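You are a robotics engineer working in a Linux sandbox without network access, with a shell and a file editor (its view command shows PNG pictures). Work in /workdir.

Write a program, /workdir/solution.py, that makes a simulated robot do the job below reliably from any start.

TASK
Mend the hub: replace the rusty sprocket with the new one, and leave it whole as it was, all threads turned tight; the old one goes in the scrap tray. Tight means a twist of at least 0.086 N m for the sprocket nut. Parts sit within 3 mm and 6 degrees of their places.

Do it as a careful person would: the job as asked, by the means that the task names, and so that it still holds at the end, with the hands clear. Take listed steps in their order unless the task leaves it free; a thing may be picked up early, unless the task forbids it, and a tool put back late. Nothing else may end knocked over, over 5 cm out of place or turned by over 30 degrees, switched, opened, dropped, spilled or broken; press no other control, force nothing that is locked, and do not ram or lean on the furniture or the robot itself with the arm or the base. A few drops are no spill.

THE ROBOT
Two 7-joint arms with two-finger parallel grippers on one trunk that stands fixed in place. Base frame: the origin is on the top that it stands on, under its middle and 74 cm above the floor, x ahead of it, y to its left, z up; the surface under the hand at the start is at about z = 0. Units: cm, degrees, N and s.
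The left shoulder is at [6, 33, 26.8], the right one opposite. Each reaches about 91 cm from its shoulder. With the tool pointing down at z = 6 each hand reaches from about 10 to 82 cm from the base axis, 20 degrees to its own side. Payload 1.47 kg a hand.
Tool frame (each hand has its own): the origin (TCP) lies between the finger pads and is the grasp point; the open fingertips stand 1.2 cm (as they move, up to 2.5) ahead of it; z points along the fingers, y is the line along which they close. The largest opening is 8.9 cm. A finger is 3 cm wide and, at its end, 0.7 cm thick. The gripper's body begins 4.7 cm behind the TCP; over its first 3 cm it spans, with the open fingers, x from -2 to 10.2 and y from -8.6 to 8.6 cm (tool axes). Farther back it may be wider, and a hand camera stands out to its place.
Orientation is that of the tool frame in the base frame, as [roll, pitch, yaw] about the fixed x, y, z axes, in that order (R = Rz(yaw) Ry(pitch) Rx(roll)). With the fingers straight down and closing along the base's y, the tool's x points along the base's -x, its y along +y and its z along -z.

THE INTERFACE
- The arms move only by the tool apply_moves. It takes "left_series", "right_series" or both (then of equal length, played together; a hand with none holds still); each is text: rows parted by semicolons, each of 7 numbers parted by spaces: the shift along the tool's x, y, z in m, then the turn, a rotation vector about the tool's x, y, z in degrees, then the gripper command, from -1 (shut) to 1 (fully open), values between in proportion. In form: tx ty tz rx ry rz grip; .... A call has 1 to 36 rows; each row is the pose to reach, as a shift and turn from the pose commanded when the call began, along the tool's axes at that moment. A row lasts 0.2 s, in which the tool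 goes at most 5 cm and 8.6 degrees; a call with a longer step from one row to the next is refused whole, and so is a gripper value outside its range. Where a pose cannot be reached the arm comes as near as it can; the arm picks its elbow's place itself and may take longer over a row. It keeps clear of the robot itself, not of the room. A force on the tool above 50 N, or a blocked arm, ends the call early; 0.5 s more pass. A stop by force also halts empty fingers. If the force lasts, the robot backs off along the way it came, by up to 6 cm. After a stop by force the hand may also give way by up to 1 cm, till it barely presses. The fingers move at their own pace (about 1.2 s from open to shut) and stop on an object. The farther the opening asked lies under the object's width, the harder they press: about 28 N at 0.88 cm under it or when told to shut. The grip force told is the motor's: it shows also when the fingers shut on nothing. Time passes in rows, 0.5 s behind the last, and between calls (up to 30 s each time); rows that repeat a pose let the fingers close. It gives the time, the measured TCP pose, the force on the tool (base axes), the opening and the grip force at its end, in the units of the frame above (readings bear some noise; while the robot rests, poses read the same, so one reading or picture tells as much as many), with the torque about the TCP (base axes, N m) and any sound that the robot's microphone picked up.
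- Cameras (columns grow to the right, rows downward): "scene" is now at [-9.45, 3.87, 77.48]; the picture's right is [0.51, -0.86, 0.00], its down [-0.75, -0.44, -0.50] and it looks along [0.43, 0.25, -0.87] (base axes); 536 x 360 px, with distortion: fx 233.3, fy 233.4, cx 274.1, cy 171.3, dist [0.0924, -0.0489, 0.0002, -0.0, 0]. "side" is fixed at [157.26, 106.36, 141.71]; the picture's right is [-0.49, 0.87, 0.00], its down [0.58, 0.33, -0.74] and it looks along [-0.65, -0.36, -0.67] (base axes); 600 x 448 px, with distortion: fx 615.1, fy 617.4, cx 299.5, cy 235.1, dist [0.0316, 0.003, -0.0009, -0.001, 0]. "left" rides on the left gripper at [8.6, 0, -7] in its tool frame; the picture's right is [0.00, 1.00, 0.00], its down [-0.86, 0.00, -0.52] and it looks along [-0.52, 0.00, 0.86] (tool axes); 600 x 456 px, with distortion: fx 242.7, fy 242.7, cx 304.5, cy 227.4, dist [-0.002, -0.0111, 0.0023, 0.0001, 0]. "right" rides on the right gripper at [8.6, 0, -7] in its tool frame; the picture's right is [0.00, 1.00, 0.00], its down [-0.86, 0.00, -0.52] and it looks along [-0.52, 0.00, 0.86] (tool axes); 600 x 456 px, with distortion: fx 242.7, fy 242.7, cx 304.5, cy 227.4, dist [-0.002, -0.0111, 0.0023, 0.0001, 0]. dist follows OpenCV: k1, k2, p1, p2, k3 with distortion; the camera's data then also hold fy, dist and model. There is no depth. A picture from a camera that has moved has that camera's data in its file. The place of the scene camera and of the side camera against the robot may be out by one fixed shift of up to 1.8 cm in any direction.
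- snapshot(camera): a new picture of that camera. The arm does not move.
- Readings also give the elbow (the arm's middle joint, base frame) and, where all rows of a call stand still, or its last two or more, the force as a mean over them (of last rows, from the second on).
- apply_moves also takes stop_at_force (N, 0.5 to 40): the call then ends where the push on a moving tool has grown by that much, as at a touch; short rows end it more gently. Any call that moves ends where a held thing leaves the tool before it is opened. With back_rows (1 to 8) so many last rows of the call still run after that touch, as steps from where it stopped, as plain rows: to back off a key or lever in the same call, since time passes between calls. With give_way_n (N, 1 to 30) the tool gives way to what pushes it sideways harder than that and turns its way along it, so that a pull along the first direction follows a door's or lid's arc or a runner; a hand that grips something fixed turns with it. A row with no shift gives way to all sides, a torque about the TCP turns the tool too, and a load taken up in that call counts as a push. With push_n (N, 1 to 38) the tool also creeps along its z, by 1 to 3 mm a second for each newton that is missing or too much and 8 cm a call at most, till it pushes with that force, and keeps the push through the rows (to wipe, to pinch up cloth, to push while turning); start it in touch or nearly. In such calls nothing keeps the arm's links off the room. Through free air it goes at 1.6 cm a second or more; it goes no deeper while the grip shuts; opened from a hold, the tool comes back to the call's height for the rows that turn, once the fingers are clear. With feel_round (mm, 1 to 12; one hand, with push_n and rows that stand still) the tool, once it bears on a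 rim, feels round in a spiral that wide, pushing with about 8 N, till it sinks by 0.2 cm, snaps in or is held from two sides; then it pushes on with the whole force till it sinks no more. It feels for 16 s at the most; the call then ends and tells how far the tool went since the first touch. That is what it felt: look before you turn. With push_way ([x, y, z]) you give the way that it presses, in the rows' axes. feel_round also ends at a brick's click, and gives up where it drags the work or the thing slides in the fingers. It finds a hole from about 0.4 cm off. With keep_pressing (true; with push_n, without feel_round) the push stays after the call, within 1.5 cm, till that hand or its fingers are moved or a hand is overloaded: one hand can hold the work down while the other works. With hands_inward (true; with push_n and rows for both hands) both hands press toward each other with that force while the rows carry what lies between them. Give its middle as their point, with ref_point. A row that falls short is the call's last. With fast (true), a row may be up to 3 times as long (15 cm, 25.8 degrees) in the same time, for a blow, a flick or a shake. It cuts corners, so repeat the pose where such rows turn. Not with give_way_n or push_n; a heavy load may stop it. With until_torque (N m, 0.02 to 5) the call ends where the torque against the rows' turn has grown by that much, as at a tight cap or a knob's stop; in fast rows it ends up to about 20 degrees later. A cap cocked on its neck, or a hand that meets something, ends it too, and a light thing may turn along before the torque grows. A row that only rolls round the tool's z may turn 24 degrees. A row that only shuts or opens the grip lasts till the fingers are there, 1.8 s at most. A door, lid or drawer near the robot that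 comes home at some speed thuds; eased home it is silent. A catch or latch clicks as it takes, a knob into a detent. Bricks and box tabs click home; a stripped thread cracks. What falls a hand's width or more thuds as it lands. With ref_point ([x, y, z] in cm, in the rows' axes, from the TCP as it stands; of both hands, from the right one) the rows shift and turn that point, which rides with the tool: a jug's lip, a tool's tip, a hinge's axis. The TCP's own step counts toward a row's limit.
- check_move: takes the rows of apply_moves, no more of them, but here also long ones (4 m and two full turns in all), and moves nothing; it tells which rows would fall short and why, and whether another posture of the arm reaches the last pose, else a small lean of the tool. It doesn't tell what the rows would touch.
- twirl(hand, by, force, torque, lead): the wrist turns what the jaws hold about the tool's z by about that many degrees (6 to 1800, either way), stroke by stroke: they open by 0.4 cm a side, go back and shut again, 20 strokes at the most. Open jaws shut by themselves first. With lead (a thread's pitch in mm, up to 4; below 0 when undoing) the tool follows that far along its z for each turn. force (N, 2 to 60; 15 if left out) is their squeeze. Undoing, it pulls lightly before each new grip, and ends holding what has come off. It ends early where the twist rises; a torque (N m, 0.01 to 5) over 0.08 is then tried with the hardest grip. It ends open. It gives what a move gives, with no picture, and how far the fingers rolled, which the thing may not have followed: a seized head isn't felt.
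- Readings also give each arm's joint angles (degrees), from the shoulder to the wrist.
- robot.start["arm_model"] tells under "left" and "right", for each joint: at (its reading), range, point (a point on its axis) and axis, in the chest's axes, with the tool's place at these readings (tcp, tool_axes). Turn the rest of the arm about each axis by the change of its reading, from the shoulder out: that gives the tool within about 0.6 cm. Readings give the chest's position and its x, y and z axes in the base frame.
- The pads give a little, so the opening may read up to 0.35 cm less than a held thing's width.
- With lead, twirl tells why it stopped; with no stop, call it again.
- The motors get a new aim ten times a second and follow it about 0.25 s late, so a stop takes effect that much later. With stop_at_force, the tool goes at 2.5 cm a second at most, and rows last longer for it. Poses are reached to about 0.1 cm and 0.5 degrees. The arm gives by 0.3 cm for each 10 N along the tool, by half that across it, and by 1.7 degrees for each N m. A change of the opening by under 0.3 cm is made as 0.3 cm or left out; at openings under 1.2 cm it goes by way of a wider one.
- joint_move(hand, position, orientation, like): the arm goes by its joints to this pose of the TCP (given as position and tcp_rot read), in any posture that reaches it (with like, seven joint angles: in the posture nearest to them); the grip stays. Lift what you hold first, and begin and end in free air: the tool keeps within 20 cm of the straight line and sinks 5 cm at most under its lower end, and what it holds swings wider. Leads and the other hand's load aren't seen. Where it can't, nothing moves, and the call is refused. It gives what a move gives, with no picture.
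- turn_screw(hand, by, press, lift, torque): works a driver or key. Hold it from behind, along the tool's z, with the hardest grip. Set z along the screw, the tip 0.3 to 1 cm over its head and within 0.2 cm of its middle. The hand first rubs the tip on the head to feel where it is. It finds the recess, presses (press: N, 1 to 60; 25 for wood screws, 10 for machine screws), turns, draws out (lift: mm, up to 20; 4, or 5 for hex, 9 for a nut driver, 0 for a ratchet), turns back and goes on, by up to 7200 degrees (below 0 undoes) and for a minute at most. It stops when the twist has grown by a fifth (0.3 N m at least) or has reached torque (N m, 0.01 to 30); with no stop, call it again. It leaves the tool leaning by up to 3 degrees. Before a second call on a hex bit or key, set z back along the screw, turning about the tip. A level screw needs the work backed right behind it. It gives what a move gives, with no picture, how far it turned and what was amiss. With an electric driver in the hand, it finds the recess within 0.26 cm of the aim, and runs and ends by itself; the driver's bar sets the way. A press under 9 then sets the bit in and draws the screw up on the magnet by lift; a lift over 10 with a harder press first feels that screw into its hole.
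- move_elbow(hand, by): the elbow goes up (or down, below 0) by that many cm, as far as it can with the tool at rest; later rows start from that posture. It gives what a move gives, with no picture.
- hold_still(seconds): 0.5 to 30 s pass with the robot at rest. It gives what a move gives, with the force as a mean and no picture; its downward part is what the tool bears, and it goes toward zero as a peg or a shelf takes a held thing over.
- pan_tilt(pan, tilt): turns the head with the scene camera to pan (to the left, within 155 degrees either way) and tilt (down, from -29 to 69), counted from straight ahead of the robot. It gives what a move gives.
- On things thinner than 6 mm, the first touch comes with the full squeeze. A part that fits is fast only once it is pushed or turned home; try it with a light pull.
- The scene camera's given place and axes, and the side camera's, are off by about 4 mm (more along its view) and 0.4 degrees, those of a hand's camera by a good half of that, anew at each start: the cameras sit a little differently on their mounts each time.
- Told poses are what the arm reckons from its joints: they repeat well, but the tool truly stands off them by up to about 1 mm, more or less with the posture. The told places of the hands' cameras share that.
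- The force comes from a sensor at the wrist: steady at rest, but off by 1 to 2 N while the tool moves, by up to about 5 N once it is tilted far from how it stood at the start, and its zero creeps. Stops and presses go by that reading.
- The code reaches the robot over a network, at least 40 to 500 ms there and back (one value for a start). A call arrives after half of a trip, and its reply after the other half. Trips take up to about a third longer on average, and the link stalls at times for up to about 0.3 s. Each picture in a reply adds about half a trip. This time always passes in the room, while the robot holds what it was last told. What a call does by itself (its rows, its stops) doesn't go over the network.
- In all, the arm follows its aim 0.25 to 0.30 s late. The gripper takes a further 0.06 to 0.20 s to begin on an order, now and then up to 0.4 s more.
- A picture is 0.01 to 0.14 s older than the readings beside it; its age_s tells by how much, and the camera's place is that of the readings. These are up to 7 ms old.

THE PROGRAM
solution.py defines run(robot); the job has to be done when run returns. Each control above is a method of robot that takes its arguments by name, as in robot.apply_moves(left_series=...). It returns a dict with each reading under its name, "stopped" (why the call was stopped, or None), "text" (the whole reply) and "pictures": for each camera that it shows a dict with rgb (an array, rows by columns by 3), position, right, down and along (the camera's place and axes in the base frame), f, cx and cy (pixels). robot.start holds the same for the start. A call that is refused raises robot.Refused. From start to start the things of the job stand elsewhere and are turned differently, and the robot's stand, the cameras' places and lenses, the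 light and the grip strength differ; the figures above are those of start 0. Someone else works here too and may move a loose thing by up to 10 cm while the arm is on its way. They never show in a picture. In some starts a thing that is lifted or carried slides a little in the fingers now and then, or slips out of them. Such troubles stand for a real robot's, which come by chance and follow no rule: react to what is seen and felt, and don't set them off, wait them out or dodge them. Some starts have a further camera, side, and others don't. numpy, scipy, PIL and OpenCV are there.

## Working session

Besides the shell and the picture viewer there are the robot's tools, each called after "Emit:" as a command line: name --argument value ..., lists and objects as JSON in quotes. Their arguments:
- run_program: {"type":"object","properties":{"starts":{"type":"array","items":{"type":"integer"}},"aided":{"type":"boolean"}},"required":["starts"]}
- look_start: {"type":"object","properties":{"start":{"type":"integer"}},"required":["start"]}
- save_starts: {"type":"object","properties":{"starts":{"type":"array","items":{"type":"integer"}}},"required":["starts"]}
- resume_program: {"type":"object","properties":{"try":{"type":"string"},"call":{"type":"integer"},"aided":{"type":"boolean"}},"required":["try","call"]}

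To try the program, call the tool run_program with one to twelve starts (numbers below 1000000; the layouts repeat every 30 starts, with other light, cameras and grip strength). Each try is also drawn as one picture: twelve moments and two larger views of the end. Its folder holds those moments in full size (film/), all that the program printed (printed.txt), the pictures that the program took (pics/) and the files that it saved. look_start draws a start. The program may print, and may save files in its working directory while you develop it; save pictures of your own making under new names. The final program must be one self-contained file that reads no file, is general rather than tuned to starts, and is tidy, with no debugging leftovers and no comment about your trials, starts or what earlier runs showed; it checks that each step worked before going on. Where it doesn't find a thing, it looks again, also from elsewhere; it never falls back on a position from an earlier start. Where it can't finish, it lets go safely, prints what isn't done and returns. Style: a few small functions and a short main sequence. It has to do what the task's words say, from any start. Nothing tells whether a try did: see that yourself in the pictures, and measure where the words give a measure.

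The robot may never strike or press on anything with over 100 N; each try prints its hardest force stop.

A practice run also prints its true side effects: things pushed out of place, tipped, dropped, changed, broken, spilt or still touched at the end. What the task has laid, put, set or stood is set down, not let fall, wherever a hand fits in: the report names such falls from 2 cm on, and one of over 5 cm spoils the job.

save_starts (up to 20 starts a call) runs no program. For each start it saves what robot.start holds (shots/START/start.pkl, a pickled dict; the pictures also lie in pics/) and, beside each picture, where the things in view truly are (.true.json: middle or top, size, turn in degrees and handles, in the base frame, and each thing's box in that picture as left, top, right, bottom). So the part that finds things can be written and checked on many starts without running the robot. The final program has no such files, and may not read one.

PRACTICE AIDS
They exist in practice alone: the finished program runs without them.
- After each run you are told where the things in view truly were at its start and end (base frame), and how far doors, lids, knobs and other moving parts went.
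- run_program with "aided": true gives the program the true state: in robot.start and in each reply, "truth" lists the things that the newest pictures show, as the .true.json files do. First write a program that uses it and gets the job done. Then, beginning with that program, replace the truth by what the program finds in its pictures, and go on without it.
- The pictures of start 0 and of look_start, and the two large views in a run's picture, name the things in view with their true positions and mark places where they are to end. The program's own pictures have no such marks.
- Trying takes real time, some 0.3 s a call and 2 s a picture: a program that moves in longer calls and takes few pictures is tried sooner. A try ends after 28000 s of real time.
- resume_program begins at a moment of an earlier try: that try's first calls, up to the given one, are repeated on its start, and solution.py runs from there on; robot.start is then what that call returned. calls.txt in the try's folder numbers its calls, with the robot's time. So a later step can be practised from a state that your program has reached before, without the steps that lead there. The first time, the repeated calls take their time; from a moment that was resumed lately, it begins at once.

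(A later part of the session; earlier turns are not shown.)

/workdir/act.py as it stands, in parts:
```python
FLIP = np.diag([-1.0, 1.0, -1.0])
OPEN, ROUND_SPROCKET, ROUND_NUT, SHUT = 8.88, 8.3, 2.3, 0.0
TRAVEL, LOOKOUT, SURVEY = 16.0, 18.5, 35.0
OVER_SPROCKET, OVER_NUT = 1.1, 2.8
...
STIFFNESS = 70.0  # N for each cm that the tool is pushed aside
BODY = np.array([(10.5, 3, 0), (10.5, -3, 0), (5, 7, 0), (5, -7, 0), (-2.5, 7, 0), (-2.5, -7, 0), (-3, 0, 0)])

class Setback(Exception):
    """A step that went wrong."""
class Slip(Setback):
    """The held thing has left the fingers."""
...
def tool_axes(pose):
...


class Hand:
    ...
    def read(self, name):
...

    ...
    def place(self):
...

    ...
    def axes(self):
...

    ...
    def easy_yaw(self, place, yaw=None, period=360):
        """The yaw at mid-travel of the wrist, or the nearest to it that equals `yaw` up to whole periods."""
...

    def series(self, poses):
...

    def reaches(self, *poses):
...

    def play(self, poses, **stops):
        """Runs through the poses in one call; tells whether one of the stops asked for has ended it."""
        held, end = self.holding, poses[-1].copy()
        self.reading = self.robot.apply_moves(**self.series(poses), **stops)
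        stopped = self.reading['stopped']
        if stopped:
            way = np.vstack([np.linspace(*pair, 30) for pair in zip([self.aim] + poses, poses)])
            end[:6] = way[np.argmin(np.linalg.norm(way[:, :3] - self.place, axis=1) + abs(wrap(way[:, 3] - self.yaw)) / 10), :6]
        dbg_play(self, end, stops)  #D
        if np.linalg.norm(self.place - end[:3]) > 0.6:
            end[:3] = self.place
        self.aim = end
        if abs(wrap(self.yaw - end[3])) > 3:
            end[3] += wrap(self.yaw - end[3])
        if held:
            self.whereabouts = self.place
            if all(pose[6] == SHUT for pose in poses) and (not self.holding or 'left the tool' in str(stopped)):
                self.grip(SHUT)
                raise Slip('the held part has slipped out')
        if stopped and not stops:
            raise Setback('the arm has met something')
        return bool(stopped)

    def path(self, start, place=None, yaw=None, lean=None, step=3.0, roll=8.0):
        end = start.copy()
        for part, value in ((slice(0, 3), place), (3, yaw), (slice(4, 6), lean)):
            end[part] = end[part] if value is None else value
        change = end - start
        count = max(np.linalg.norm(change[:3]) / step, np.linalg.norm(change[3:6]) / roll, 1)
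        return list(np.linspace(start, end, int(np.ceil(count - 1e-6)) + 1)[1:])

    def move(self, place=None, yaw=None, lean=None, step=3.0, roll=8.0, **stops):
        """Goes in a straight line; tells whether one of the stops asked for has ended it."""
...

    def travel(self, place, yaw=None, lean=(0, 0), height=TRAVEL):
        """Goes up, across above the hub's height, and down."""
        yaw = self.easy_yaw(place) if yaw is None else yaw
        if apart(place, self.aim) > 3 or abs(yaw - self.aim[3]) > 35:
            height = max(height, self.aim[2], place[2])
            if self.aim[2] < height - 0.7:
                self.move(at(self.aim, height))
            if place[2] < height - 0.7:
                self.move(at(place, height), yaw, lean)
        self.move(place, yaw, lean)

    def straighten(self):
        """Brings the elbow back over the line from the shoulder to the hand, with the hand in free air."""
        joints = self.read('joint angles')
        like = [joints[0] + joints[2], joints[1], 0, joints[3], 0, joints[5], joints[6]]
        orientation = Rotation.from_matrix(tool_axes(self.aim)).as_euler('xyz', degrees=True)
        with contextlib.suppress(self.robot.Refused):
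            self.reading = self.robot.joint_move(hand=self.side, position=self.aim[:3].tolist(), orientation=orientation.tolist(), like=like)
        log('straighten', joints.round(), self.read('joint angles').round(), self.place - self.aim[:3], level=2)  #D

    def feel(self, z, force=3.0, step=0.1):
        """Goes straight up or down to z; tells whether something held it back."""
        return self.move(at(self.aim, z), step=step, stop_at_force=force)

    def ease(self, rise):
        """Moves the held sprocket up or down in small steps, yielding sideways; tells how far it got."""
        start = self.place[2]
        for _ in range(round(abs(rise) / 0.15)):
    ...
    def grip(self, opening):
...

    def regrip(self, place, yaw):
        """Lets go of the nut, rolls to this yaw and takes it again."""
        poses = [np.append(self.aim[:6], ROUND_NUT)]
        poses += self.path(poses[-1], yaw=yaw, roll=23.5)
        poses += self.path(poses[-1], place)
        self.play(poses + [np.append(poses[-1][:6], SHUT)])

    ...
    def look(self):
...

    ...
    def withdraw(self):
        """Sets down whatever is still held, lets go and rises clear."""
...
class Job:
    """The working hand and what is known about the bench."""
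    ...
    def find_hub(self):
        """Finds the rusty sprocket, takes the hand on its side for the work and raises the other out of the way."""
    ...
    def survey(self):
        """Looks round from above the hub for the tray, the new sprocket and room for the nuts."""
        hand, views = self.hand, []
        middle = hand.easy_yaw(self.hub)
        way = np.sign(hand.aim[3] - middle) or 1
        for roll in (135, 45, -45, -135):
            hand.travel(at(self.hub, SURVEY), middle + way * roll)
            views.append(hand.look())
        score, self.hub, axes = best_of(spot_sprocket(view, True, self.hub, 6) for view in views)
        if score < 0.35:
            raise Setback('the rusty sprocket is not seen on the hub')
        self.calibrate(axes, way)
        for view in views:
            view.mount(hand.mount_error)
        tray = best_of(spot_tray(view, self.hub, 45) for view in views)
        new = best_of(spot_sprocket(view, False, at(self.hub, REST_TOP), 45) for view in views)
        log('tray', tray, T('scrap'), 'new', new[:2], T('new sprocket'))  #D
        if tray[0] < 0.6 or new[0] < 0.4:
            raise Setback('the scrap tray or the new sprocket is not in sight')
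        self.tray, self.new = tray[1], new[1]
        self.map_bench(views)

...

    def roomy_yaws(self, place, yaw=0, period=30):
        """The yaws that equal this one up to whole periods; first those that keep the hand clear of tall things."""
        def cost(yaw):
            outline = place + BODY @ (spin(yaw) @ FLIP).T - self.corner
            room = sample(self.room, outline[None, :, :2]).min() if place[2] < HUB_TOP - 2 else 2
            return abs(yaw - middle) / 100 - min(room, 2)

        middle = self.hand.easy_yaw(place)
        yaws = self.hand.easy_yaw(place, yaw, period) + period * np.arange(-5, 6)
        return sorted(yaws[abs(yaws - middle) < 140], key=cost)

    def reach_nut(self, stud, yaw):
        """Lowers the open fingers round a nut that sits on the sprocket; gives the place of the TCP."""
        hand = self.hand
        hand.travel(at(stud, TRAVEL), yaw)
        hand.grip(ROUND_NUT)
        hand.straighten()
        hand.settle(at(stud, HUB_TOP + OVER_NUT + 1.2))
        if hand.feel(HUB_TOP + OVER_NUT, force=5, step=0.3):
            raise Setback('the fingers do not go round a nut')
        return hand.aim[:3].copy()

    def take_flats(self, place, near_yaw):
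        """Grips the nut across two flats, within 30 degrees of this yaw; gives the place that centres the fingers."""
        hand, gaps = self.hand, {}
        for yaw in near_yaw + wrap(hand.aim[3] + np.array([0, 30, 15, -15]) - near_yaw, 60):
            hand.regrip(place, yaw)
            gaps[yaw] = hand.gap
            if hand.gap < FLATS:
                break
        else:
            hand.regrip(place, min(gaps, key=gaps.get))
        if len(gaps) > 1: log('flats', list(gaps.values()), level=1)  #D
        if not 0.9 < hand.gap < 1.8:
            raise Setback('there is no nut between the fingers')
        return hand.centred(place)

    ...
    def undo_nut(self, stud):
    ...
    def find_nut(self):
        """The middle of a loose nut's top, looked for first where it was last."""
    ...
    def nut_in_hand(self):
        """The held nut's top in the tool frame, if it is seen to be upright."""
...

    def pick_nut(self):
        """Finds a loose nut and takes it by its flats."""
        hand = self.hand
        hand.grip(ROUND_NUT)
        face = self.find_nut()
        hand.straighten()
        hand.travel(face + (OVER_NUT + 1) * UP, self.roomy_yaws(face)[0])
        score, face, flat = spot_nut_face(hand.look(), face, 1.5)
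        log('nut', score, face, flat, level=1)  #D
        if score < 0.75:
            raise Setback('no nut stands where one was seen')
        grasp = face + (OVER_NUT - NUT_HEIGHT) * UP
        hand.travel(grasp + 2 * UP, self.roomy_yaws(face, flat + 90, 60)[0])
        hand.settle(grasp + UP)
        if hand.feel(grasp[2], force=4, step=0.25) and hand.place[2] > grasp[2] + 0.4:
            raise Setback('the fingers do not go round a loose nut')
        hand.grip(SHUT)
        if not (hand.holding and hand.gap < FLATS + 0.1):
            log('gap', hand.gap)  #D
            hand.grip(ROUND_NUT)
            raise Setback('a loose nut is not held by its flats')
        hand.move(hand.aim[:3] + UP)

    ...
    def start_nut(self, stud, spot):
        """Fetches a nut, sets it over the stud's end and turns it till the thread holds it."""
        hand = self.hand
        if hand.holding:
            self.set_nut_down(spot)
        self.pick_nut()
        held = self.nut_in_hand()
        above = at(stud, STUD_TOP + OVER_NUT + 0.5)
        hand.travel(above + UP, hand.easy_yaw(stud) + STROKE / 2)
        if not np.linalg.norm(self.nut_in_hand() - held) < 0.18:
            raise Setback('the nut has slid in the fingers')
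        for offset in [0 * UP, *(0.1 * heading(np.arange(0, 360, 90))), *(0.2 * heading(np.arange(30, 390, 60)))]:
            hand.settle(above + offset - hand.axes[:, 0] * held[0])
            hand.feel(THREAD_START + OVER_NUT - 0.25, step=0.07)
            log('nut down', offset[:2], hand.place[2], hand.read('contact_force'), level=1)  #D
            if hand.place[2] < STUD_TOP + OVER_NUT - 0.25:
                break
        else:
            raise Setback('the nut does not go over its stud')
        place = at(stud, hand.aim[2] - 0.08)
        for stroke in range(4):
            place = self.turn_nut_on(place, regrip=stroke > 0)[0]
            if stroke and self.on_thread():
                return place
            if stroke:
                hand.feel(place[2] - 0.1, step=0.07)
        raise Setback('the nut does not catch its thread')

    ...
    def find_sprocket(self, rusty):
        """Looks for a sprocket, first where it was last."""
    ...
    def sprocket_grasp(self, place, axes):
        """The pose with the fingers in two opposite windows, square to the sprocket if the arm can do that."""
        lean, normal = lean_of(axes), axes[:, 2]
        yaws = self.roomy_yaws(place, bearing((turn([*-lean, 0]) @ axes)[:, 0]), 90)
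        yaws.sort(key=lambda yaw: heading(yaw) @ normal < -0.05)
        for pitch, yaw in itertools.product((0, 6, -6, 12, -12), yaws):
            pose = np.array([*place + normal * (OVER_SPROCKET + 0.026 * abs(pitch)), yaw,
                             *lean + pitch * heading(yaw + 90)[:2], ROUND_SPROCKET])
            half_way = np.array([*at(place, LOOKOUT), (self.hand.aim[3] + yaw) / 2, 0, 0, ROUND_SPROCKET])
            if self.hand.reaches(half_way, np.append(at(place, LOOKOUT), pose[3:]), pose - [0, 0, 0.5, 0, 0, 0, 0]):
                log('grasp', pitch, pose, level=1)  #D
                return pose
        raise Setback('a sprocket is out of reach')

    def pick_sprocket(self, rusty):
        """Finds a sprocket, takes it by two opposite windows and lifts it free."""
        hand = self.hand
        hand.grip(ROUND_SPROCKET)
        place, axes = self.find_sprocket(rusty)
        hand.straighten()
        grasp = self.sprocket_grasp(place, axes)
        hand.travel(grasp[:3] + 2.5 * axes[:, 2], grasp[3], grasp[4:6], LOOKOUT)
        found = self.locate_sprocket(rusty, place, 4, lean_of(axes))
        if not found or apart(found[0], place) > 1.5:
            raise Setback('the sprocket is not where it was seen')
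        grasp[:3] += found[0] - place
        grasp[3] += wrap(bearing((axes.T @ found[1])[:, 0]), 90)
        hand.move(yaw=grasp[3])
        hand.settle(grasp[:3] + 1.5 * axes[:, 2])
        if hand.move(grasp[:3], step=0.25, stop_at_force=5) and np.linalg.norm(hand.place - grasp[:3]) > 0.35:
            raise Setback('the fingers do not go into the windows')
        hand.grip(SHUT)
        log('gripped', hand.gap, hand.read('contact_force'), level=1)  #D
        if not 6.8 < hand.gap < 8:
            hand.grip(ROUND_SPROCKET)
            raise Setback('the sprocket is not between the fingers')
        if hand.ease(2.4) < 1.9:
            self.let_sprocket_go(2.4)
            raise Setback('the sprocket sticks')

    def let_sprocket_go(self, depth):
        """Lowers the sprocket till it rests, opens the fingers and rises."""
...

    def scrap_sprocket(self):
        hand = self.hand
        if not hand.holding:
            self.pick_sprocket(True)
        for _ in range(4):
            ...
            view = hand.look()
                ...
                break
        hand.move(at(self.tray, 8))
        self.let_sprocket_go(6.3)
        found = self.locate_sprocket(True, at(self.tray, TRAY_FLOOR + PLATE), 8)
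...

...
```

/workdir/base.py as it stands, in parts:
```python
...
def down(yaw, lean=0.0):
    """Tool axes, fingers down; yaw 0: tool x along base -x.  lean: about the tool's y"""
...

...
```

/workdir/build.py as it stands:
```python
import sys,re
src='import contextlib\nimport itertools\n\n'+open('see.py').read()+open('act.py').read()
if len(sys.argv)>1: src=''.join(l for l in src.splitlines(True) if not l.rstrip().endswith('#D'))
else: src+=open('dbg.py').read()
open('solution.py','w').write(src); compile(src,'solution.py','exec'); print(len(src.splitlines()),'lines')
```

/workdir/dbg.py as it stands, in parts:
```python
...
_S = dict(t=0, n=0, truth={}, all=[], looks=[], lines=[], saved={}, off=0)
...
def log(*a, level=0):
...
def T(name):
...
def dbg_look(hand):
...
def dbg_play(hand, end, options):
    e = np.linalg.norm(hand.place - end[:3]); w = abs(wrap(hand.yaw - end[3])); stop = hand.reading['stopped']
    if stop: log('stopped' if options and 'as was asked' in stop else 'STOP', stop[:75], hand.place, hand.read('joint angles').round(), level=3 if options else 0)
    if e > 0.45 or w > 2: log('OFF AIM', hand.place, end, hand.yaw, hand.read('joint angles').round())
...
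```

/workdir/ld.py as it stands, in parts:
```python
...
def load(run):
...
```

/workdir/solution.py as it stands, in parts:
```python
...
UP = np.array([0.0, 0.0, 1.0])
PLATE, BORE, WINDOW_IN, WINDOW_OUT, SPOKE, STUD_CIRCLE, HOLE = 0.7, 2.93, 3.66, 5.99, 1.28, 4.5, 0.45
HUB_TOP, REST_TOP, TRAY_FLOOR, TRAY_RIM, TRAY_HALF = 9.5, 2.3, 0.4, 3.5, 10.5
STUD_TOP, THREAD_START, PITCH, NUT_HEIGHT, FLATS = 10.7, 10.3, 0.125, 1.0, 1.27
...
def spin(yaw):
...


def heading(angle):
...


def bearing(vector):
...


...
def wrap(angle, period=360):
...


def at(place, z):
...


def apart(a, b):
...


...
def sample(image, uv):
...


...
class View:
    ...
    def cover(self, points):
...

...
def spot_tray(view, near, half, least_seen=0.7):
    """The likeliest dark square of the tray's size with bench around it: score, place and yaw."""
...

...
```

```bash
cd /workdir && cat > an1.py <<'E'
import re,sys,glob,numpy as np
np.set_printoptions(precision=2,suppress=True,linewidth=200)
vec=lambda s:[np.array(x.split(),float) for x in re.findall(r'\[([^\]]*)\]',s)]
for d in sorted(glob.glob(f'runs/{sys.argv[1]}_start*')):
    L=open(d+'/log.txt').read().split('\n')
    ref=[vec(l)[1][:2] for l in L if 'set down at' in l]
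    last=[vec(L[i-1] if ' undo ' in L[i-1] else L[i-2])[1][:2] for i,l in enumerate(L) if 'off after' in l]
    print(d[5:],'ref',*ref,' stud',*last)
    f=[];n=[]
    for l in L:
        if ' nut ' in l and re.search(r'c\d+ nut \d',l): f=[];n=[]
        if ' face ' in l: f.append(vec(l)[0][:2])
        if 'nut down' in l: n.append(l)
        if ' snug ' in l and n:
            on=L[L.index(l)-2] if ' on ' in L[L.index(l)-2] else L[L.index(l)-1]
            print('    held',*f,'tries',len(n),'won',vec(n[-1])[0],'F stuck',*[vec(x)[1][:2] for x in n[:1] if len(n)>1])
E
python an1.py 016 | head -64
```

```text
016_start0 ref [0.02 0.02] [-0.06  0.04] [-0.02  0.02] [-0.01  0.02]  stud [-0.07  0.02] [-0.02  0.02] [-0.01  0.01] [-0.03  0.03]
    held [-0.07 -0.  ] [-0.14  0.01] tries 4 won [-0.1  0. ] F stuck [0.1 0.4]
    held [-0.04  0.07] [-0.06  0.03] tries 1 won [0. 0.] F stuck
    held [-0. -0.] [-0.11 -0.01] tries 4 won [-0.1  0. ] F stuck [-0.2  0.6]
    held [-0.06  0.04] [-0.17  0.05] tries 1 won [0. 0.] F stuck
016_start11 ref [-0.09 -0.05] [-0.07 -0.04]  stud [-0.   -0.11] [-0.   -0.16]
016_start12 ref [-0.08 -0.  ] [-0.03 -0.02] [-0.08 -0.  ] [-0.04 -0.04]  stud [-0.01 -0.03] [ 0.   -0.06] [ 0.04 -0.02] [-0.01 -0.06]
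    held [-0.06 -0.04] [0.02 0.02] tries 5 won [-0.  -0.1] F stuck [0.2 0.2]
    held [ 0.07 -0.02] [0.14 0.02] tries 1 won [0. 0.] F stuck
    held [ 0.09 -0.05] [0.14 0.08] tries 1 won [0. 0.] F stuck
    held [ 0.02 -0.03] [0.12 0.01] tries 5 won [-0.  -0.1] F stuck [ 0.2 -0.2]
016_start13 ref [-0.04 -0.04] [-0.11  0.03] [-0.02 -0.01] [0.02 0.02]  stud [ 0.06 -0.01] [ 0.05 -0.03] [0.04 0.01] [-0.   -0.04]
016_start15 ref [0.   0.04] [-0.11  0.04] [-0.04  0.04] [-0.07  0.04]  stud [0. 0.] [0.04 0.02] [ 0.04 -0.04] [0.02 0.04]
    held [0.07 0.04] [-0.02 -0.02] tries 4 won [-0.1  0. ] F stuck [0.7 0.2]
    held [-0.09  0.02] [-0.11  0.01] tries 1 won [0. 0.] F stuck
    held [-0.01  0.02] [-0.06 -0.  ] tries 1 won [0. 0.] F stuck
    held [0.02 0.05] [-0.06 -0.  ] tries 1 won [0. 0.] F stuck
016_start17 ref [-0.06  0.05] [-0.07  0.07] [-0.06  0.05] [-0.15  0.03]  stud [ 0.02 -0.  ] [ 0.05 -0.02] [ 0.08 -0.01] [0.05 0.01]
    held [-0.05  0.03] [-0.11 -0.05] tries 1 won [0. 0.] F stuck
    held [0.02 0.07] [-0.07 -0.01] tries 1 won [0. 0.] F stuck
    held [-0.02  0.04] [-0.07 -0.02] tries 1 won [0. 0.] F stuck
    held [-0.02  0.05] [-0.03 -0.01] tries 1 won [0. 0.] F stuck
016_start2 ref [-0.11 -0.02] [-0.03 -0.02] [-0.18 -0.  ] [-0.19 -0.03]  stud [ 0.08 -0.05] [ 0.05 -0.06] [ 0.05 -0.05] [ 0.07 -0.04]
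    held [ 0.12 -0.03] [0.23 0.  ] tries 1 won [0. 0.] F stuck
    held [ 0.05 -0.01] [ 0.14 -0.03] tries 1 won [0. 0.] F stuck
    held [-0.02  0.01] [ 0.12 -0.01] tries 1 won [0. 0.] F stuck
    held [ 0.07 -0.02] [ 0.17 -0.04] tries 1 won [0. 0.] F stuck
016_start22 ref [-0.02 -0.01] [-0.09 -0.05] [-0.02 -0.03] [-0.13 -0.01]  stud [0.08 0.02] [ 0.01 -0.03] [0.06 0.01] [ 0.04 -0.04]
    held [-0.02 -0.03] [ 0.1  -0.04] tries 2 won [0.1 0. ] F stuck [ 0.3 -0.6]
    held [-0.05 -0.01] [ 0.06 -0.04] tries 1 won [0. 0.] F stuck
    held [-0.05 -0.01] [ 0.06 -0.04] tries 5 won [-0.  -0.1] F stuck [ 0.1 -0.8]
    held [ 0.03 -0.04] [-0.04 -0.04] tries 1 won [0. 0.] F stuck
016_start27 ref [ 0.02 -0.07] [-0.13 -0.02] [-0.04 -0.06] [-0.11 -0.06]  stud [-0.05 -0.04] [ 0.09 -0.05] [-0.04 -0.05] [ 0.02 -0.01]
    held [ 0.04 -0.07] [0.   0.04] tries 4 won [-0.1  0. ] F stuck [-0.4  0.4]
    held [-0.03 -0.02] [0.05 0.02] tries 5 won [-0.  -0.1] F stuck [-0.7 -0.6]
    held [-0.06 -0.07] [-0.02 -0.01] tries 5 won [-0.  -0.1] F stuck [-0.5 -0.6]
    held [ 0.02 -0.07] [0.01 0.03] tries 1 won [0. 0.] F stuck
016_start4 ref [-0.07 -0.03] [-0.04 -0.07] [-0.06 -0.04] [-0.19 -0.03]  stud [-0.   -0.03] [ 0.05 -0.01] [ 0.03 -0.09] [ 0.02 -0.04]
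    held [ 0.05 -0.06] [0.02 0.02] tries 4 won [-0.1  0. ] F stuck [ 0.2 -0.8]
    held [ 0.07 -0.02] [0.08 0.  ] tries 1 won [0. 0.] F stuck
    held [ 0.07 -0.02] [0.11 0.01] tries 1 won [0. 0.] F stuck
    held [ 0.01 -0.05] [ 0.03 -0.01] tries 1 won [0. 0.] F stuck
016_start5 ref [-0.08 -0.02] [-0.03  0.01] [-0.01 -0.03] [-0.01  0.02]  stud [-0.01  0.03] [0.02 0.02] [-0.01  0.05] [ 0.01 -0.02]
    held [ 0.03 -0.01] [-0.05 -0.01] tries 1 won [0. 0.] F stuck
    held [0.02 0.01] [-0.03 -0.01] tries 3 won [0.  0.1] F stuck [0.1 0.4]
    held [ 0.03 -0.01] [-0.01 -0.02] tries 1 won [0. 0.] F stuck
    held [-0.04 -0.03] [-0.14 -0.02] tries 1 won [0. 0.] F stuck
016_start6 ref [-0.14  0.04] [-0.03  0.07] [-0.07  0.07] [-0.04  0.06]  stud [-0.01  0.05] [-0.02  0.06] [-0.02  0.04] [0.01 0.05]
    held [-0.03  0.07] [-0.12  0.  ] tries 1 won [0. 0.] F stuck
    held [-0.05  0.05] [-0.2   0.01] tries 1 won [0. 0.] F stuck
    held [-0.02  0.09] [-0.09  0.01] tries 4 won [-0.1  0. ] F stuck [ 0.4 -0.4]
    held [-0.01  0.05] [-0.16  0.02] tries 4 won [-0.1  0. ] F stuck [ 0.8 -0.4]
```

```bash
cd /workdir && cat > k1.py <<'E'
import pickle,numpy as np
from scipy.spatial.transform import Rotation as R
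from scipy.optimize import least_squares
np.set_printoptions(precision=1,suppress=True,linewidth=200)
s=pickle.load(open('shots/0/start.pkl','rb'))
def fk(side,q):
    m=s['arm_model'][side]; p=np.array(m['tcp']); A=np.array(m['tool_axes']).T
    for i in range(6,-1,-1):
        r=R.from_rotvec(np.array(m['axis'][i])*(q[i]-m['at'][i]),degrees=True).as_matrix(); c=np.array(m['point'][i])
        p=c+r@(p-c); A=r@A
    return p+[0,0,26.8],A
for side,q in [('left',[52,-57,-27,133,-23,100,-103]),('left',[-21,-48,31,162,26,63,-117]),('left',[-48,-60,38,154,32,81,-32]),('left',[15,-86,35,161,35,101,-47]),('left',[-54,40,47,112,-41,46,31]),('left',[115,-66,-58,155,-51,81,45]),('right',[13,-24,55,164,34,36,-24]),('right',[55,-28,-39,157,-23,48,-98]),('left',[112,-83,-75,98,-81,104,42])]:
    q=np.array(q,float); p,A=fk(side,q); sg=1 if side=='right' else -1
    b=np.degrees(np.arctan2(p[1]+33*sg,p[0]-6)); yaw=np.degrees(np.arctan2(-A[1,0],-A[0,0])); w=(yaw-b+180+180)%360-180
    like=np.array([sg*b,q[1],0,q[3],0,q[5],-sg*w])
    def res(x):
        pp,AA=fk(side,x); return np.r_[100*(pp-p),100*R.from_matrix(AA@A.T).as_rotvec(degrees=True),x-like]
    x=least_squares(res,like).x
    d=np.array([fk(side,q+t*(x-q))[0]-p for t in np.linspace(0,1,11)])
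    print(p,q,'->',x,'dev',d[np.argmax(np.linalg.norm(d,axis=1))])
E
python k1.py
```

```text
[29.9 33.  35. ] [  52.  -57.  -27.  133.  -23.  100. -103.] -> [  -0.1  -46.8    0.1  134.7   -0.1   91.9 -135.3] dev [-1.2  0.   1.2]
[31.2 28.1 16.4] [ -21.  -48.   31.  162.   26.   63. -117.] -> [ 11.  -42.   -0.3 163.2   0.2  57.7 -95.1] dev [-0.1  0.   0.7]
[30.9 32.9 21.7] [-48. -60.  38. 154.  32.  81. -32.] -> [  0.2 -46.1   0.6 156.2  -0.3  69.9   0.8] dev [-0.7 -0.1  1.6]
[11.5 16.2 21.5] [ 15. -86.  35. 161.  35. 101. -47.] -> [ 71.9 -66.8   0.9 164.5  -0.1  82.4  -0.6] dev [-0.5  1.4  1.6]
[58.1 42.9  2.8] [-54.  40.  47. 112. -41.  46.  31.] -> [-10.7  28.5  -0.1 114.4  -0.2  36.9   3.9] dev [-1.8 -1.  -2.7]
[23.9 12.1 15.6] [115. -66. -58. 155. -51.  81.  45.] -> [ 49.4 -34.1  -0.2 159.6   0.1  55.4   0.6] dev [-0.2  1.   4.4]
[19.9 -8.4  5.9] [ 13. -24.  55. 164.  34.  36. -24.] -> [ 60.4 -15.7   0.3 165.7  -0.5  30.7   0.5] dev [0.1 0.6 1.2]
[ 35.3 -23.6  12.2] [ 55. -28. -39. 157. -23.  48. -98.] -> [  17.8  -22.4   -0.2  157.9    0.3   44.7 -116. ] dev [ 0.2 -0.   0.8]
[59.9 43.  16.3] [112. -83. -75.  98. -81. 104.  42.] -> [ -10.4 -252.1   -0.2  301.4   -0.3  130.6   -0.6] dev [-38.  -23.9   0.5]
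```

```bash
cd /workdir && cat > ed.py <<'E'
class Ed:
    def __init__(s,f): s.f=f; s.s=open(f).read()
    def __call__(s,a,b):
        assert s.s.count(a)==1,(s.s.count(a),a); s.s=s.s.replace(a,b); open(s.f,'w').write(s.s)
    def between(s,a,b,new):
        i=s.s.index(a); j=s.s.index(b,i); s.s=s.s[:i]+new+s.s[j:]; open(s.f,'w').write(s.s)
E
python - <<'E'
from ed import Ed
rep=Ed('act.py')
rep.between("    def play(self","    def path(",'''    def play(self, poses, **stops):
        """Runs through the poses in one call; tells whether one of the stops asked for has ended it."""
        held, start, end = self.holding, self.aim, poses[-1].copy()
        self.reading = self.robot.apply_moves(**self.series(poses), **stops)
        stopped = self.reading['stopped']
        if stopped:
            way = np.vstack([np.linspace(*pair, 30) for pair in zip([start] + poses, poses)])
            end[:6] = way[np.argmin(np.linalg.norm(way[:, :3] - self.place, axis=1) + abs(wrap(way[:, 3] - self.yaw)) / 10), :6]
        dbg_play(self, end, stops)  #D
        self.aim = end
        if np.linalg.norm(self.place - end[:3]) > 0.6:
            end[:3] = self.place
        if abs(wrap(self.yaw - end[3])) > 3:
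            end[3] += wrap(self.yaw - end[3])
        if held:
            self.whereabouts = self.place
        if all(pose[6] == SHUT for pose in [start] + poses) and (not self.holding or 'left the tool' in str(stopped)):
            self.reading = self.robot.apply_moves(**self.series([end]))
            raise Slip('the held part has slipped out')
        if stopped and not stops:
            raise Setback('the arm has met something')
        return bool(stopped)

''')
rep.between("    def travel(self","    def feel(",'''    def travel(self, place, yaw=None, lean=(0, 0), height=TRAVEL):
        """Goes up, across above the hub's height in stages, and down."""
        yaw = self.easy_yaw(place) if yaw is None else yaw
        if apart(place, self.aim) > 3 or abs(yaw - self.aim[3]) > 35:
            height = max(height, place[2])
            if self.aim[2] < height - 0.7:
                self.move(at(self.aim, height))
            self.straighten()
            for stage in self.path(self.aim, at(place, height), yaw, lean, step=11, roll=85):
                self.move(stage[:3], stage[3], stage[4:6])
                self.straighten()
        if np.linalg.norm(self.aim[:6] - [*place, yaw, *lean]) > 0.7:
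            self.move(place, yaw, lean)

    def straighten(self):
        """Brings the elbow back over the line from the shoulder to the hand if it has swung out."""
        joints, mirror = self.read('joint angles'), np.sign(self.shoulder[1])
        if abs(joints[2]) < 12:
            return
        middle = self.easy_yaw(self.aim[:3])
        like = [-mirror * wrap(middle + 180), joints[1], 0, joints[3], 0, joints[5], mirror * (self.aim[3] - middle)]
        orientation = Rotation.from_matrix(tool_axes(self.aim)).as_euler('xyz', degrees=True)
        with contextlib.suppress(self.robot.Refused):
            self.reading = self.robot.joint_move(hand=self.side, position=self.aim[:3].tolist(), orientation=orientation.tolist(), like=like)
        log('straighten', joints.round(), self.read('joint angles').round(), self.place - self.aim[:3], self.reading['stopped'], level=3)  #D

''')
rep('''    def regrip(self, place, yaw):''','''    def expect_gap(self, least, most, opening):
        """Opens again unless the shut fingers stand as far apart as the part is wide."""
        if not least < self.gap < most:
            log('gap', self.gap)  #D
            self.grip(opening)
            raise Setback('the part is not properly between the fingers')

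    def regrip(self, place, yaw):''')
rep('''        if not 0.9 < hand.gap < 1.8:
            raise Setback('there is no nut between the fingers')
''','''        hand.expect_gap(0.9, 1.8, ROUND_NUT)
''')
rep('''        if not (hand.holding and hand.gap < FLATS + 0.1):
            log('gap', hand.gap)  #D
            hand.grip(ROUND_NUT)
            raise Setback('a loose nut is not held by its flats')
''','''        hand.expect_gap(0.9, FLATS + 0.1, ROUND_NUT)
''')
rep('''        if not 6.8 < hand.gap < 8:
            hand.grip(ROUND_SPROCKET)
            raise Setback('the sprocket is not between the fingers')
''','''        hand.expect_gap(6.8, 8, ROUND_SPROCKET)
''')
rep("        hand, views = self.hand, []\n        hand.straighten()\n","        hand, views = self.hand, []\n")
rep("        hand.grip(ROUND_NUT)\n        hand.straighten()\n","        hand.grip(ROUND_NUT)\n")
rep("        face = self.find_nut()\n        hand.straighten()\n","        face = self.find_nut()\n")
rep("        place, axes = self.find_sprocket(rusty)\n        hand.straighten()\n","        place, axes = self.find_sprocket(rusty)\n")
rep("held) < 0.18","held) < 0.25")
rep("[0 * UP, *(0.1 * heading(np.arange(0, 360, 90))), *(0.2 * heading(np.arange(30, 390, 60)))]","[0 * UP, *(0.09 * heading(np.arange(0, 720, 144))), *(0.18 * heading(np.arange(0, 1440, 160)))]")
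rep.between("    def roomy_yaws(","    def reach_nut(",'''    def roomy_yaws(self, place, yaw=0, period=30):
        """The yaws that equal this one up to whole periods; first those that leave the hand the most room."""
        def cost(yaw):
            if place[2] > HUB_TOP - 2:
                fingers = place + FINGERS @ spin(yaw).T
                room = 2 * min(apart(fingers.T, pin).min() for pin in [self.hub, *self.studs] if apart(pin, place) > 0.5)
            else:
                room = sample(self.room, (place + BODY @ (spin(yaw) @ FLIP).T - self.corner)[None, :, :2]).min()
            return abs(yaw - middle) / 100 - min(room, 3)

        middle = self.hand.easy_yaw(place)
        yaws = self.hand.easy_yaw(place, yaw, period) + period * np.arange(-5, 6)
        return sorted(yaws[abs(yaws - middle) < 140], key=cost)

''')
rep("BODY = np.array","FINGERS = np.array([(x, y, 0) for x in (-1.5, -0.5, 0.5, 1.5) for y in (-1.5, 1.5)])\nBODY = np.array")
rep.between("        for pitch, yaw in itertools.product((0, 6","        raise Setback('a sprocket is out of reach')",'''        inward = -heading(bearing(place - self.hand.shoulder))
        for spare, pitch, yaw in itertools.product((2.5, 0), (0, 6, -6, 12, -12), yaws):
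            pose = np.array([*place, yaw, *lean + pitch * heading(yaw + 90)[:2], ROUND_SPROCKET])
            pose[:3] -= normal * PLATE / 2 + tool_axes(pose)[:, 2] * (OVER_SPROCKET + PLATE / 2 + 0.026 * abs(pitch))
            above = np.append(at(place, LOOKOUT), pose[3:])
            if self.hand.reaches((self.hand.aim + above) / 2, above, np.append(pose[:3] + spare * inward, pose[3:])):
                log('grasp', spare, pitch, pose, level=1)  #D
                return pose
''')
rep('''        if hand.move(grasp[:3], step=0.25, stop_at_force=5) and np.linalg.norm(hand.place - grasp[:3]) > 0.35:
''','''        hand.move(grasp[:3], step=0.25, stop_at_force=5)
        if np.linalg.norm(hand.place - grasp[:3]) > 0.35:
''')
rep.between("    def scrap_sprocket(self)","        self.let_sprocket_go(6.3)",'''    def carry_to_tray(self):
        """Brings the held sprocket over the middle of the tray, wherever that stands now."""
        hand = self.hand
        for z in (11, 11, 24, 11):
            hand.travel(at(self.tray, z), self.roomy_yaws(self.tray, hand.aim[3], 90)[0], height=LOOKOUT)
            view = hand.look()
            view.cover(hand.place + hand.axes[:, 2] * 1.4 + 8 * heading(np.arange(0, 360, 15)))
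            score, tray, _ = spot_tray(view, self.tray, 13, 0.08)
            log('tray', score, tray, T('scrap'), level=1)  #D
            if score > 0.5:
                self.tray = tray
                if apart(tray, hand.place) < 2.5:
                    return hand.move(at(tray, 8))
        raise Setback('the scrap tray is not in sight')

    def scrap_sprocket(self):
        if not self.hand.holding:
            self.pick_sprocket(True)
        self.carry_to_tray()
''')
rep=Ed('dbg.py')
rep("'as was asked' in stop","'asked' in stop")
E
cat > ex11.py <<'E'


def nuts_now(hand):
    out = {}
    for cam in (hand.side, 'scene'):
        r = hand.robot.snapshot(camera=cam)
        if cam == hand.side: dbg_look(hand)
        for t in r.get('truth', []):
            if t['name'] == 'sprocket nut': out[str(t['centre'])] = t
    return list(out.values())

def _run(robot):
    job = Job(robot); job.find_hub(); job.survey(); hand = job.hand
    rng = np.random.default_rng(int(abs(job.new[0] * 1000 + job.tray[1] * 77)))
    job.ignored = list(job.studs); k = 0; res = []
    while _S['t'] < 1150:
        if not hand.holding:
            if k == 4: break
            job.undo_nut(job.studs[k]); job.ignored.pop(0); k += 1
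        stud, spot = job.studs[rng.integers(4)], job.spots[rng.integers(4)]
        u = (spot - at(stud, 0)) / apart(spot, stud); d = rng.uniform(-1, 14) if rng.random() < 0.85 else rng.uniform(14, 22)
        P = at(stud, TRAVEL) + d * u; way = rng.choice([-1, 1]); step = rng.choice([3.0, 1.0])
        try:
            hand.travel(P - way * u * 3 * step, hand.easy_yaw(P) + rng.uniform(-90, 90))
            poses = hand.path(hand.aim, P + way * u * 2 * step, hand.aim[3] + 20, step=step)
            for p in poses[2:]: p[6] = ROUND_NUT
            hand.play(poses + poses[-1:])
        except Slip: pass
        except Setback as s: log('XX', s); break
        near = hand.place; hand.grip(ROUND_NUT)
        loose = [t for t in nuts_now(hand) if all(np.linalg.norm(np.array(t['centre'])[:2] - o[:2]) > 0.3 for o in job.ignored)]
        t = min(loose, key=lambda t: apart(t['centre'], near)) if loose else None
        info = t and (np.array(t['centre']), t['tilt'], apart(t['centre'], job.hub), apart(t['centre'], near))
        log('DROP', info, 'stud', min(apart(t['centre'], s) for s in job.studs) if t else None)
        t0 = _S['t']; ok = False
        for n in range(2):
            hand.whereabouts = near
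            try: job.pick_nut(); ok = True; break
            except Setback as s:
                log('SETBACK', s, hand.place)
                if 'nowhere' in str(s): break
        log('RESULT', ok, n, _S['t'] - t0, hand.gap)
        if not ok:
            hand.grip(ROUND_NUT); hand.move(at(hand.aim, TRAVEL))
            job.ignored += [np.array(t['centre']) for t in nuts_now(hand) if t['centre'][2] < 9.9 or min(apart(t['centre'], s) for s in job.studs) > 0.3]
        else:
            try: job.nut_in_hand()
            except Setback: pass
    hand.withdraw()
E
python build.py && cat ex11.py >> solution.py && python -c "import solution"
```

```text
988 lines
```

Emit:
run_program --starts '[0,2,5,6,22,27,11,13]' --aided true

```text
start 0: the program ran to its end; ended at 794 s after 397 calls; force stops 2, the hardest at 55 N; side effects: none; picture: runs/017_start0/film.png
truly, at the start (base frame, cm): new sprocket middle [17.6, 13.2, 2.0], turned -136.0 degrees; sprocket nut middle [30.8, 28.3, 10.0], turned -135.0 degrees; sprocket nut middle [35.3, 32.8, 10.0], turned -135.0 degrees; sprocket nut middle [30.8, 37.3, 10.0], turned -135.0 degrees; sprocket nut middle [26.3, 32.8, 10.0], turned -135.0 degrees; rusty sprocket middle [30.8, 32.8, 9.2], turned -135.0 degrees; scrap top [47.9, 53.2, 0.4], turned -134.0 degrees; scrap tray middle [47.9, 53.2, 1.8], turned -134.0 degrees; sprocket rest middle [17.6, 13.2, 0.8], turned -136.0 degrees; leaflet middle [60.7, 9.4, 13.3], turned -129.0 degrees
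truly, at the end (base frame, cm): new sprocket middle [17.6, 13.2, 2.0], turned -136.0 degrees; sprocket nut middle [29.4, 26.3, 10.0], turned -112.0 degrees; sprocket nut middle [34.6, 35.7, 9.3], turned 58.0 degrees; sprocket nut middle [47.8, 37.5, 0.7], turned -4.0 degrees; sprocket nut middle [29.2, 18.3, 0.5], turned 22.0 degrees; rusty sprocket middle [30.8, 32.8, 9.2], turned -135.0 degrees; scrap top [47.9, 53.2, 0.4], turned -134.0 degrees; scrap tray middle [47.9, 53.2, 1.8], turned -134.0 degrees; sprocket rest middle [17.6, 13.2, 0.8], turned -136.0 degrees
t 793 real 884

start 2: the program ran to its end; ended at 715 s after 382 calls; force stops 0; side effects: none; picture: runs/017_start2/film.png
truly, at the start (base frame, cm): new sprocket middle [48.4, -38.9, 2.0], turned -85.0 degrees; sprocket nut middle [35.3, -32.8, 10.0], turned -45.0 degrees; sprocket nut middle [30.8, -28.3, 10.0], turned -45.0 degrees; sprocket nut middle [26.3, -32.8, 10.0], turned -45.0 degrees; sprocket nut middle [30.8, -37.3, 10.0], turned -45.0 degrees; rusty sprocket middle [30.8, -32.8, 9.2], turned -45.0 degrees; scrap top [21.1, -6.4, 0.4], turned -48.0 degrees; leaflet middle [58.2, -10.2, 13.3], turned -48.0 degrees; sprocket rest middle [48.4, -38.9, 0.8], turned -85.0 degrees; scrap tray middle [21.1, -6.4, 1.8], turned -48.0 degrees
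truly, at the end (base frame, cm): new sprocket middle [48.4, -38.9, 2.0], turned -85.0 degrees; sprocket nut middle [28.0, -37.4, 9.7], turned 28.0 degrees; sprocket nut middle [48.3, -61.3, 0.7], turned -45.0 degrees; sprocket nut middle [31.9, -28.9, 10.2], turned 159.0 degrees; sprocket nut middle [32.1, -40.1, 10.0], turned 168.0 degrees; rusty sprocket middle [30.8, -32.8, 9.2], turned -45.0 degrees; scrap top [21.1, -6.4, 0.4], turned -48.0 degrees; sprocket rest middle [48.4, -38.9, 0.8], turned -85.0 degrees
t 714 real 793

start 5: the program ran to its end; ended at 877 s after 430 calls; force stops 2, the hardest at 70 N; side effects: none; picture: runs/017_start5/film.png
truly, at the start (base frame, cm): new sprocket middle [21.8, -9.8, 2.0], turned -65.0 degrees; sprocket nut middle [21.8, 11.8, 10.0], turned -90.0 degrees; sprocket nut middle [21.8, 18.2, 10.0], turned -90.0 degrees; sprocket nut middle [15.4, 18.2, 10.0], turned -90.0 degrees; sprocket nut middle [15.4, 11.8, 10.0], turned -90.0 degrees; rusty sprocket middle [18.6, 15.0, 9.2], turned -90.0 degrees; scrap top [31.7, 36.1, 0.4], turned -89.0 degrees; scrap tray middle [31.7, 36.1, 1.8], turned -89.0 degrees; leaflet middle [58.4, 4.9, 13.3], turned -103.0 degrees; sprocket rest middle [21.8, -9.8, 0.8], turned -65.0 degrees
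truly, at the end (base frame, cm): new sprocket middle [21.8, -9.8, 2.0], turned -65.0 degrees; sprocket nut middle [36.5, 9.4, 0.7], turned 43.0 degrees; sprocket nut middle [18.1, 10.4, 9.5], turned -109.0 degrees; sprocket nut middle [50.5, 18.3, 0.7], turned 92.0 degrees; sprocket nut middle [23.3, 15.4, 9.5], turned -72.0 degrees; rusty sprocket middle [18.6, 15.0, 9.2], turned -90.0 degrees; scrap top [31.7, 36.1, 0.4], turned -89.0 degrees; leaflet middle [58.4, 4.9, 13.3], turned -103.0 degrees; sprocket rest middle [21.8, -9.8, 0.8], turned -65.0 degrees; scrap tray middle [31.7, 36.1, 1.8], turned -89.0 degrees
t 876 real 941

start 6: the program ran to its end; ended at 740 s after 382 calls; force stops 4, the hardest at 107 N; side effects: none; picture: runs/017_start6/film.png
truly, at the start (base frame, cm): new sprocket middle [27.2, 2.7, 2.0], turned 156.0 degrees; sprocket nut middle [35.4, -23.7, 10.0], turned 135.0 degrees; sprocket nut middle [39.9, -28.2, 10.0], turned 135.0 degrees; sprocket nut middle [44.4, -23.7, 10.0], turned 135.0 degrees; sprocket nut middle [39.9, -19.2, 10.0], turned 135.0 degrees; rusty sprocket middle [39.9, -23.7, 9.2], turned 135.0 degrees; scrap top [58.3, -37.6, 0.4], turned 134.0 degrees; leaflet middle [28.5, -53.9, 13.3], turned 129.0 degrees; sprocket rest middle [27.2, 2.7, 0.8], turned 156.0 degrees; scrap tray middle [58.3, -37.6, 1.8], turned 134.0 degrees
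truly, at the end (base frame, cm): new sprocket middle [27.2, 2.7, 2.0], turned 156.0 degrees; sprocket nut middle [32.9, -16.0, 0.5], turned 10.0 degrees; sprocket nut middle [35.7, -18.3, 10.0], turned 19.0 degrees; sprocket nut middle [29.5, -20.4, 0.5], turned -48.0 degrees; sprocket nut middle [36.0, -27.3, 9.7], turned 1.0 degrees; rusty sprocket middle [39.9, -23.8, 9.2], turned 135.0 degrees; scrap top [58.3, -37.6, 0.4], turned 134.0 degrees; sprocket rest middle [27.2, 2.7, 0.8], turned 156.0 degrees; leaflet middle [28.5, -53.9, 13.3], turned 129.0 degrees
t 739 real 902

start 22: the program ran to its end; ended at 669 s after 362 calls; force stops 0; side effects: none; picture: runs/017_start22/film.png
truly, at the start (base frame, cm): new sprocket middle [59.4, 46.7, 2.0], turned 46.0 degrees; sprocket nut middle [39.9, 28.3, 10.0], turned 45.0 degrees; sprocket nut middle [35.4, 23.8, 10.0], turned 45.0 degrees; sprocket nut middle [39.9, 19.3, 10.0], turned 45.0 degrees; sprocket nut middle [44.4, 23.8, 10.0], turned 45.0 degrees; rusty sprocket middle [39.9, 23.8, 9.2], turned 45.0 degrees; scrap top [28.6, -1.3, 0.4], turned 73.0 degrees; leaflet middle [23.0, 56.9, 13.3], turned 53.0 degrees; scrap tray middle [28.6, -1.3, 1.8], turned 73.0 degrees
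truly, at the end (base frame, cm): new sprocket middle [59.4, 46.7, 2.0], turned 46.0 degrees; sprocket nut middle [63.9, 30.4, 0.7], turned -57.0 degrees; sprocket nut middle [44.3, 28.5, 10.0], turned -54.0 degrees; sprocket nut middle [44.0, 27.0, 9.4], turned -121.0 degrees; sprocket nut middle [57.5, 24.7, 0.7], turned -105.0 degrees; rusty sprocket middle [39.9, 23.8, 9.2], turned 45.0 degrees; scrap top [28.8, -1.4, 0.4], turned 73.0 degrees; sprocket rest middle [59.4, 46.7, 0.8], turned 46.0 degrees
t 669 real 781

start 27: the program ran to its end; ended at 228 s after 117 calls; force stops 0; side effects: rs worn is still touched; picture: runs/017_start27/film.png
truly, at the start (base frame, cm): new sprocket middle [11.0, 15.8, 2.0], turned -141.0 degrees; sprocket nut middle [30.8, 28.3, 10.0], turned -135.0 degrees; sprocket nut middle [35.3, 32.8, 10.0], turned -135.0 degrees; sprocket nut middle [30.8, 37.3, 10.0], turned -135.0 degrees; sprocket nut middle [26.3, 32.8, 10.0], turned -135.0 degrees; rusty sprocket middle [30.8, 32.8, 9.2], turned -135.0 degrees; scrap top [42.3, 54.6, 0.4], turned -104.0 degrees; leaflet middle [48.9, 8.8, 13.3], turned -132.0 degrees; scrap tray middle [42.3, 54.6, 1.8], turned -104.0 degrees; sprocket rest middle [11.0, 15.8, 0.8], turned -141.0 degrees
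truly, at the end (base frame, cm): new sprocket middle [11.0, 15.8, 2.0], turned -141.0 degrees; sprocket nut middle [30.8, 28.3, 10.4], turned -109.0 degrees; sprocket nut middle [35.3, 32.8, 10.4], turned -99.0 degrees; sprocket nut middle [33.6, 27.7, 9.0], turned -32.0 degrees; sprocket nut middle [26.3, 32.8, 10.1], turned -79.0 degrees; rusty sprocket middle [30.9, 32.7, 9.4], turned -135.0 degrees; scrap top [42.3, 54.6, 0.4], turned -104.0 degrees; leaflet middle [48.9, 8.8, 13.3], turned -132.0 degrees; sprocket rest middle [11.0, 15.8, 0.8], turned -141.0 degrees; scrap tray middle [42.3, 54.6, 1.8], turned -104.0 degrees
Traceback (most recent call last):
  File "solution.py", line 984, in run
    try: _run(_Robot(robot))
         ~~~~^^^^^^^^^^^^^^^
  File "solution.py", line 1007, in _run
    job.undo_nut(job.studs[k]); job.ignored.pop(0); k += 1
    ~~~~~~~~~~~~^^^^^^^^^^^^^^
  File "solution.py", line 621, in undo_nut
    place = self.reach_nut(stud, first + wrap(self.hub_yaw + 30 - first, 60))
  File "solution.py", line 597, in reach_nut
    raise Setback('the fingers do not go round a nut')
<run_path>.Setback: the fingers do not go round a nut

t 227 real 257

start 11: the program ran to its end; ended at 657 s after 377 calls; force stops 1, the hardest at 54 N; side effects: none; picture: runs/017_start11/film.png
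truly, at the start (base frame, cm): new sprocket middle [12.2, 15.3, 2.0], turned -134.0 degrees; sprocket nut middle [30.8, 28.3, 10.0], turned -135.0 degrees; sprocket nut middle [35.3, 32.8, 10.0], turned -135.0 degrees; sprocket nut middle [30.8, 37.3, 10.0], turned -135.0 degrees; sprocket nut middle [26.3, 32.8, 10.0], turned -135.0 degrees; rusty sprocket middle [30.8, 32.8, 9.2], turned -135.0 degrees; scrap top [44.5, 57.3, 0.4], turned -134.0 degrees; leaflet middle [56.8, 8.7, 13.3], turned -150.0 degrees; scrap tray middle [44.5, 57.3, 1.8], turned -134.0 degrees
truly, at the end (base frame, cm): new sprocket middle [12.2, 15.3, 2.0], turned -134.0 degrees; sprocket nut middle [53.6, 38.1, 0.5], turned 54.0 degrees; sprocket nut middle [50.9, 39.8, 0.7], turned -57.0 degrees; sprocket nut middle [44.6, 38.0, 0.5], turned 177.0 degrees; sprocket nut middle [59.2, 41.7, 0.7], turned 8.0 degrees; rusty sprocket middle [30.8, 32.8, 9.2], turned -135.0 degrees; scrap top [44.5, 57.3, 0.4], turned -134.0 degrees; scrap tray middle [44.5, 57.3, 1.8], turned -134.0 degrees; leaflet middle [56.8, 8.7, 13.3], turned -150.0 degrees
t 656 real 745

start 13: the program ran to its end; ended at 741 s after 397 calls; force stops 0; side effects: none; picture: runs/017_start13/film.png
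truly, at the start (base frame, cm): new sprocket middle [17.9, 16.7, 2.0], turned -117.0 degrees; sprocket nut middle [30.8, 28.3, 10.0], turned -135.0 degrees; sprocket nut middle [35.3, 32.8, 10.0], turned -135.0 degrees; sprocket nut middle [30.8, 37.3, 10.0], turned -135.0 degrees; sprocket nut middle [26.3, 32.8, 10.0], turned -135.0 degrees; rusty sprocket middle [30.8, 32.8, 9.2], turned -135.0 degrees; scrap top [57.5, 49.0, 0.4], turned -159.0 degrees; leaflet middle [61.9, 6.9, 13.3], turned -147.0 degrees; scrap tray middle [57.5, 49.0, 1.8], turned -159.0 degrees; sprocket rest middle [17.9, 16.7, 0.8], turned -117.0 degrees
truly, at the end (base frame, cm): new sprocket middle [17.9, 16.7, 2.0], turned -117.0 degrees; sprocket nut middle [27.1, 29.2, 9.3], turned 1.0 degrees; sprocket nut middle [37.9, 32.3, 10.0], turned -8.0 degrees; sprocket nut middle [34.5, 28.9, 9.4], turned -130.0 degrees; sprocket nut middle [28.5, 37.2, 9.5], turned 36.0 degrees; rusty sprocket middle [30.8, 32.8, 9.2], turned -135.0 degrees; scrap top [57.5, 49.0, 0.4], turned -159.0 degrees; sprocket rest middle [17.9, 16.7, 0.8], turned -117.0 degrees; scrap tray middle [57.5, 49.0, 1.8], turned -159.0 degrees; leaflet middle [61.9, 6.9, 13.3], turned -147.0 degrees
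t 740 real 806
```

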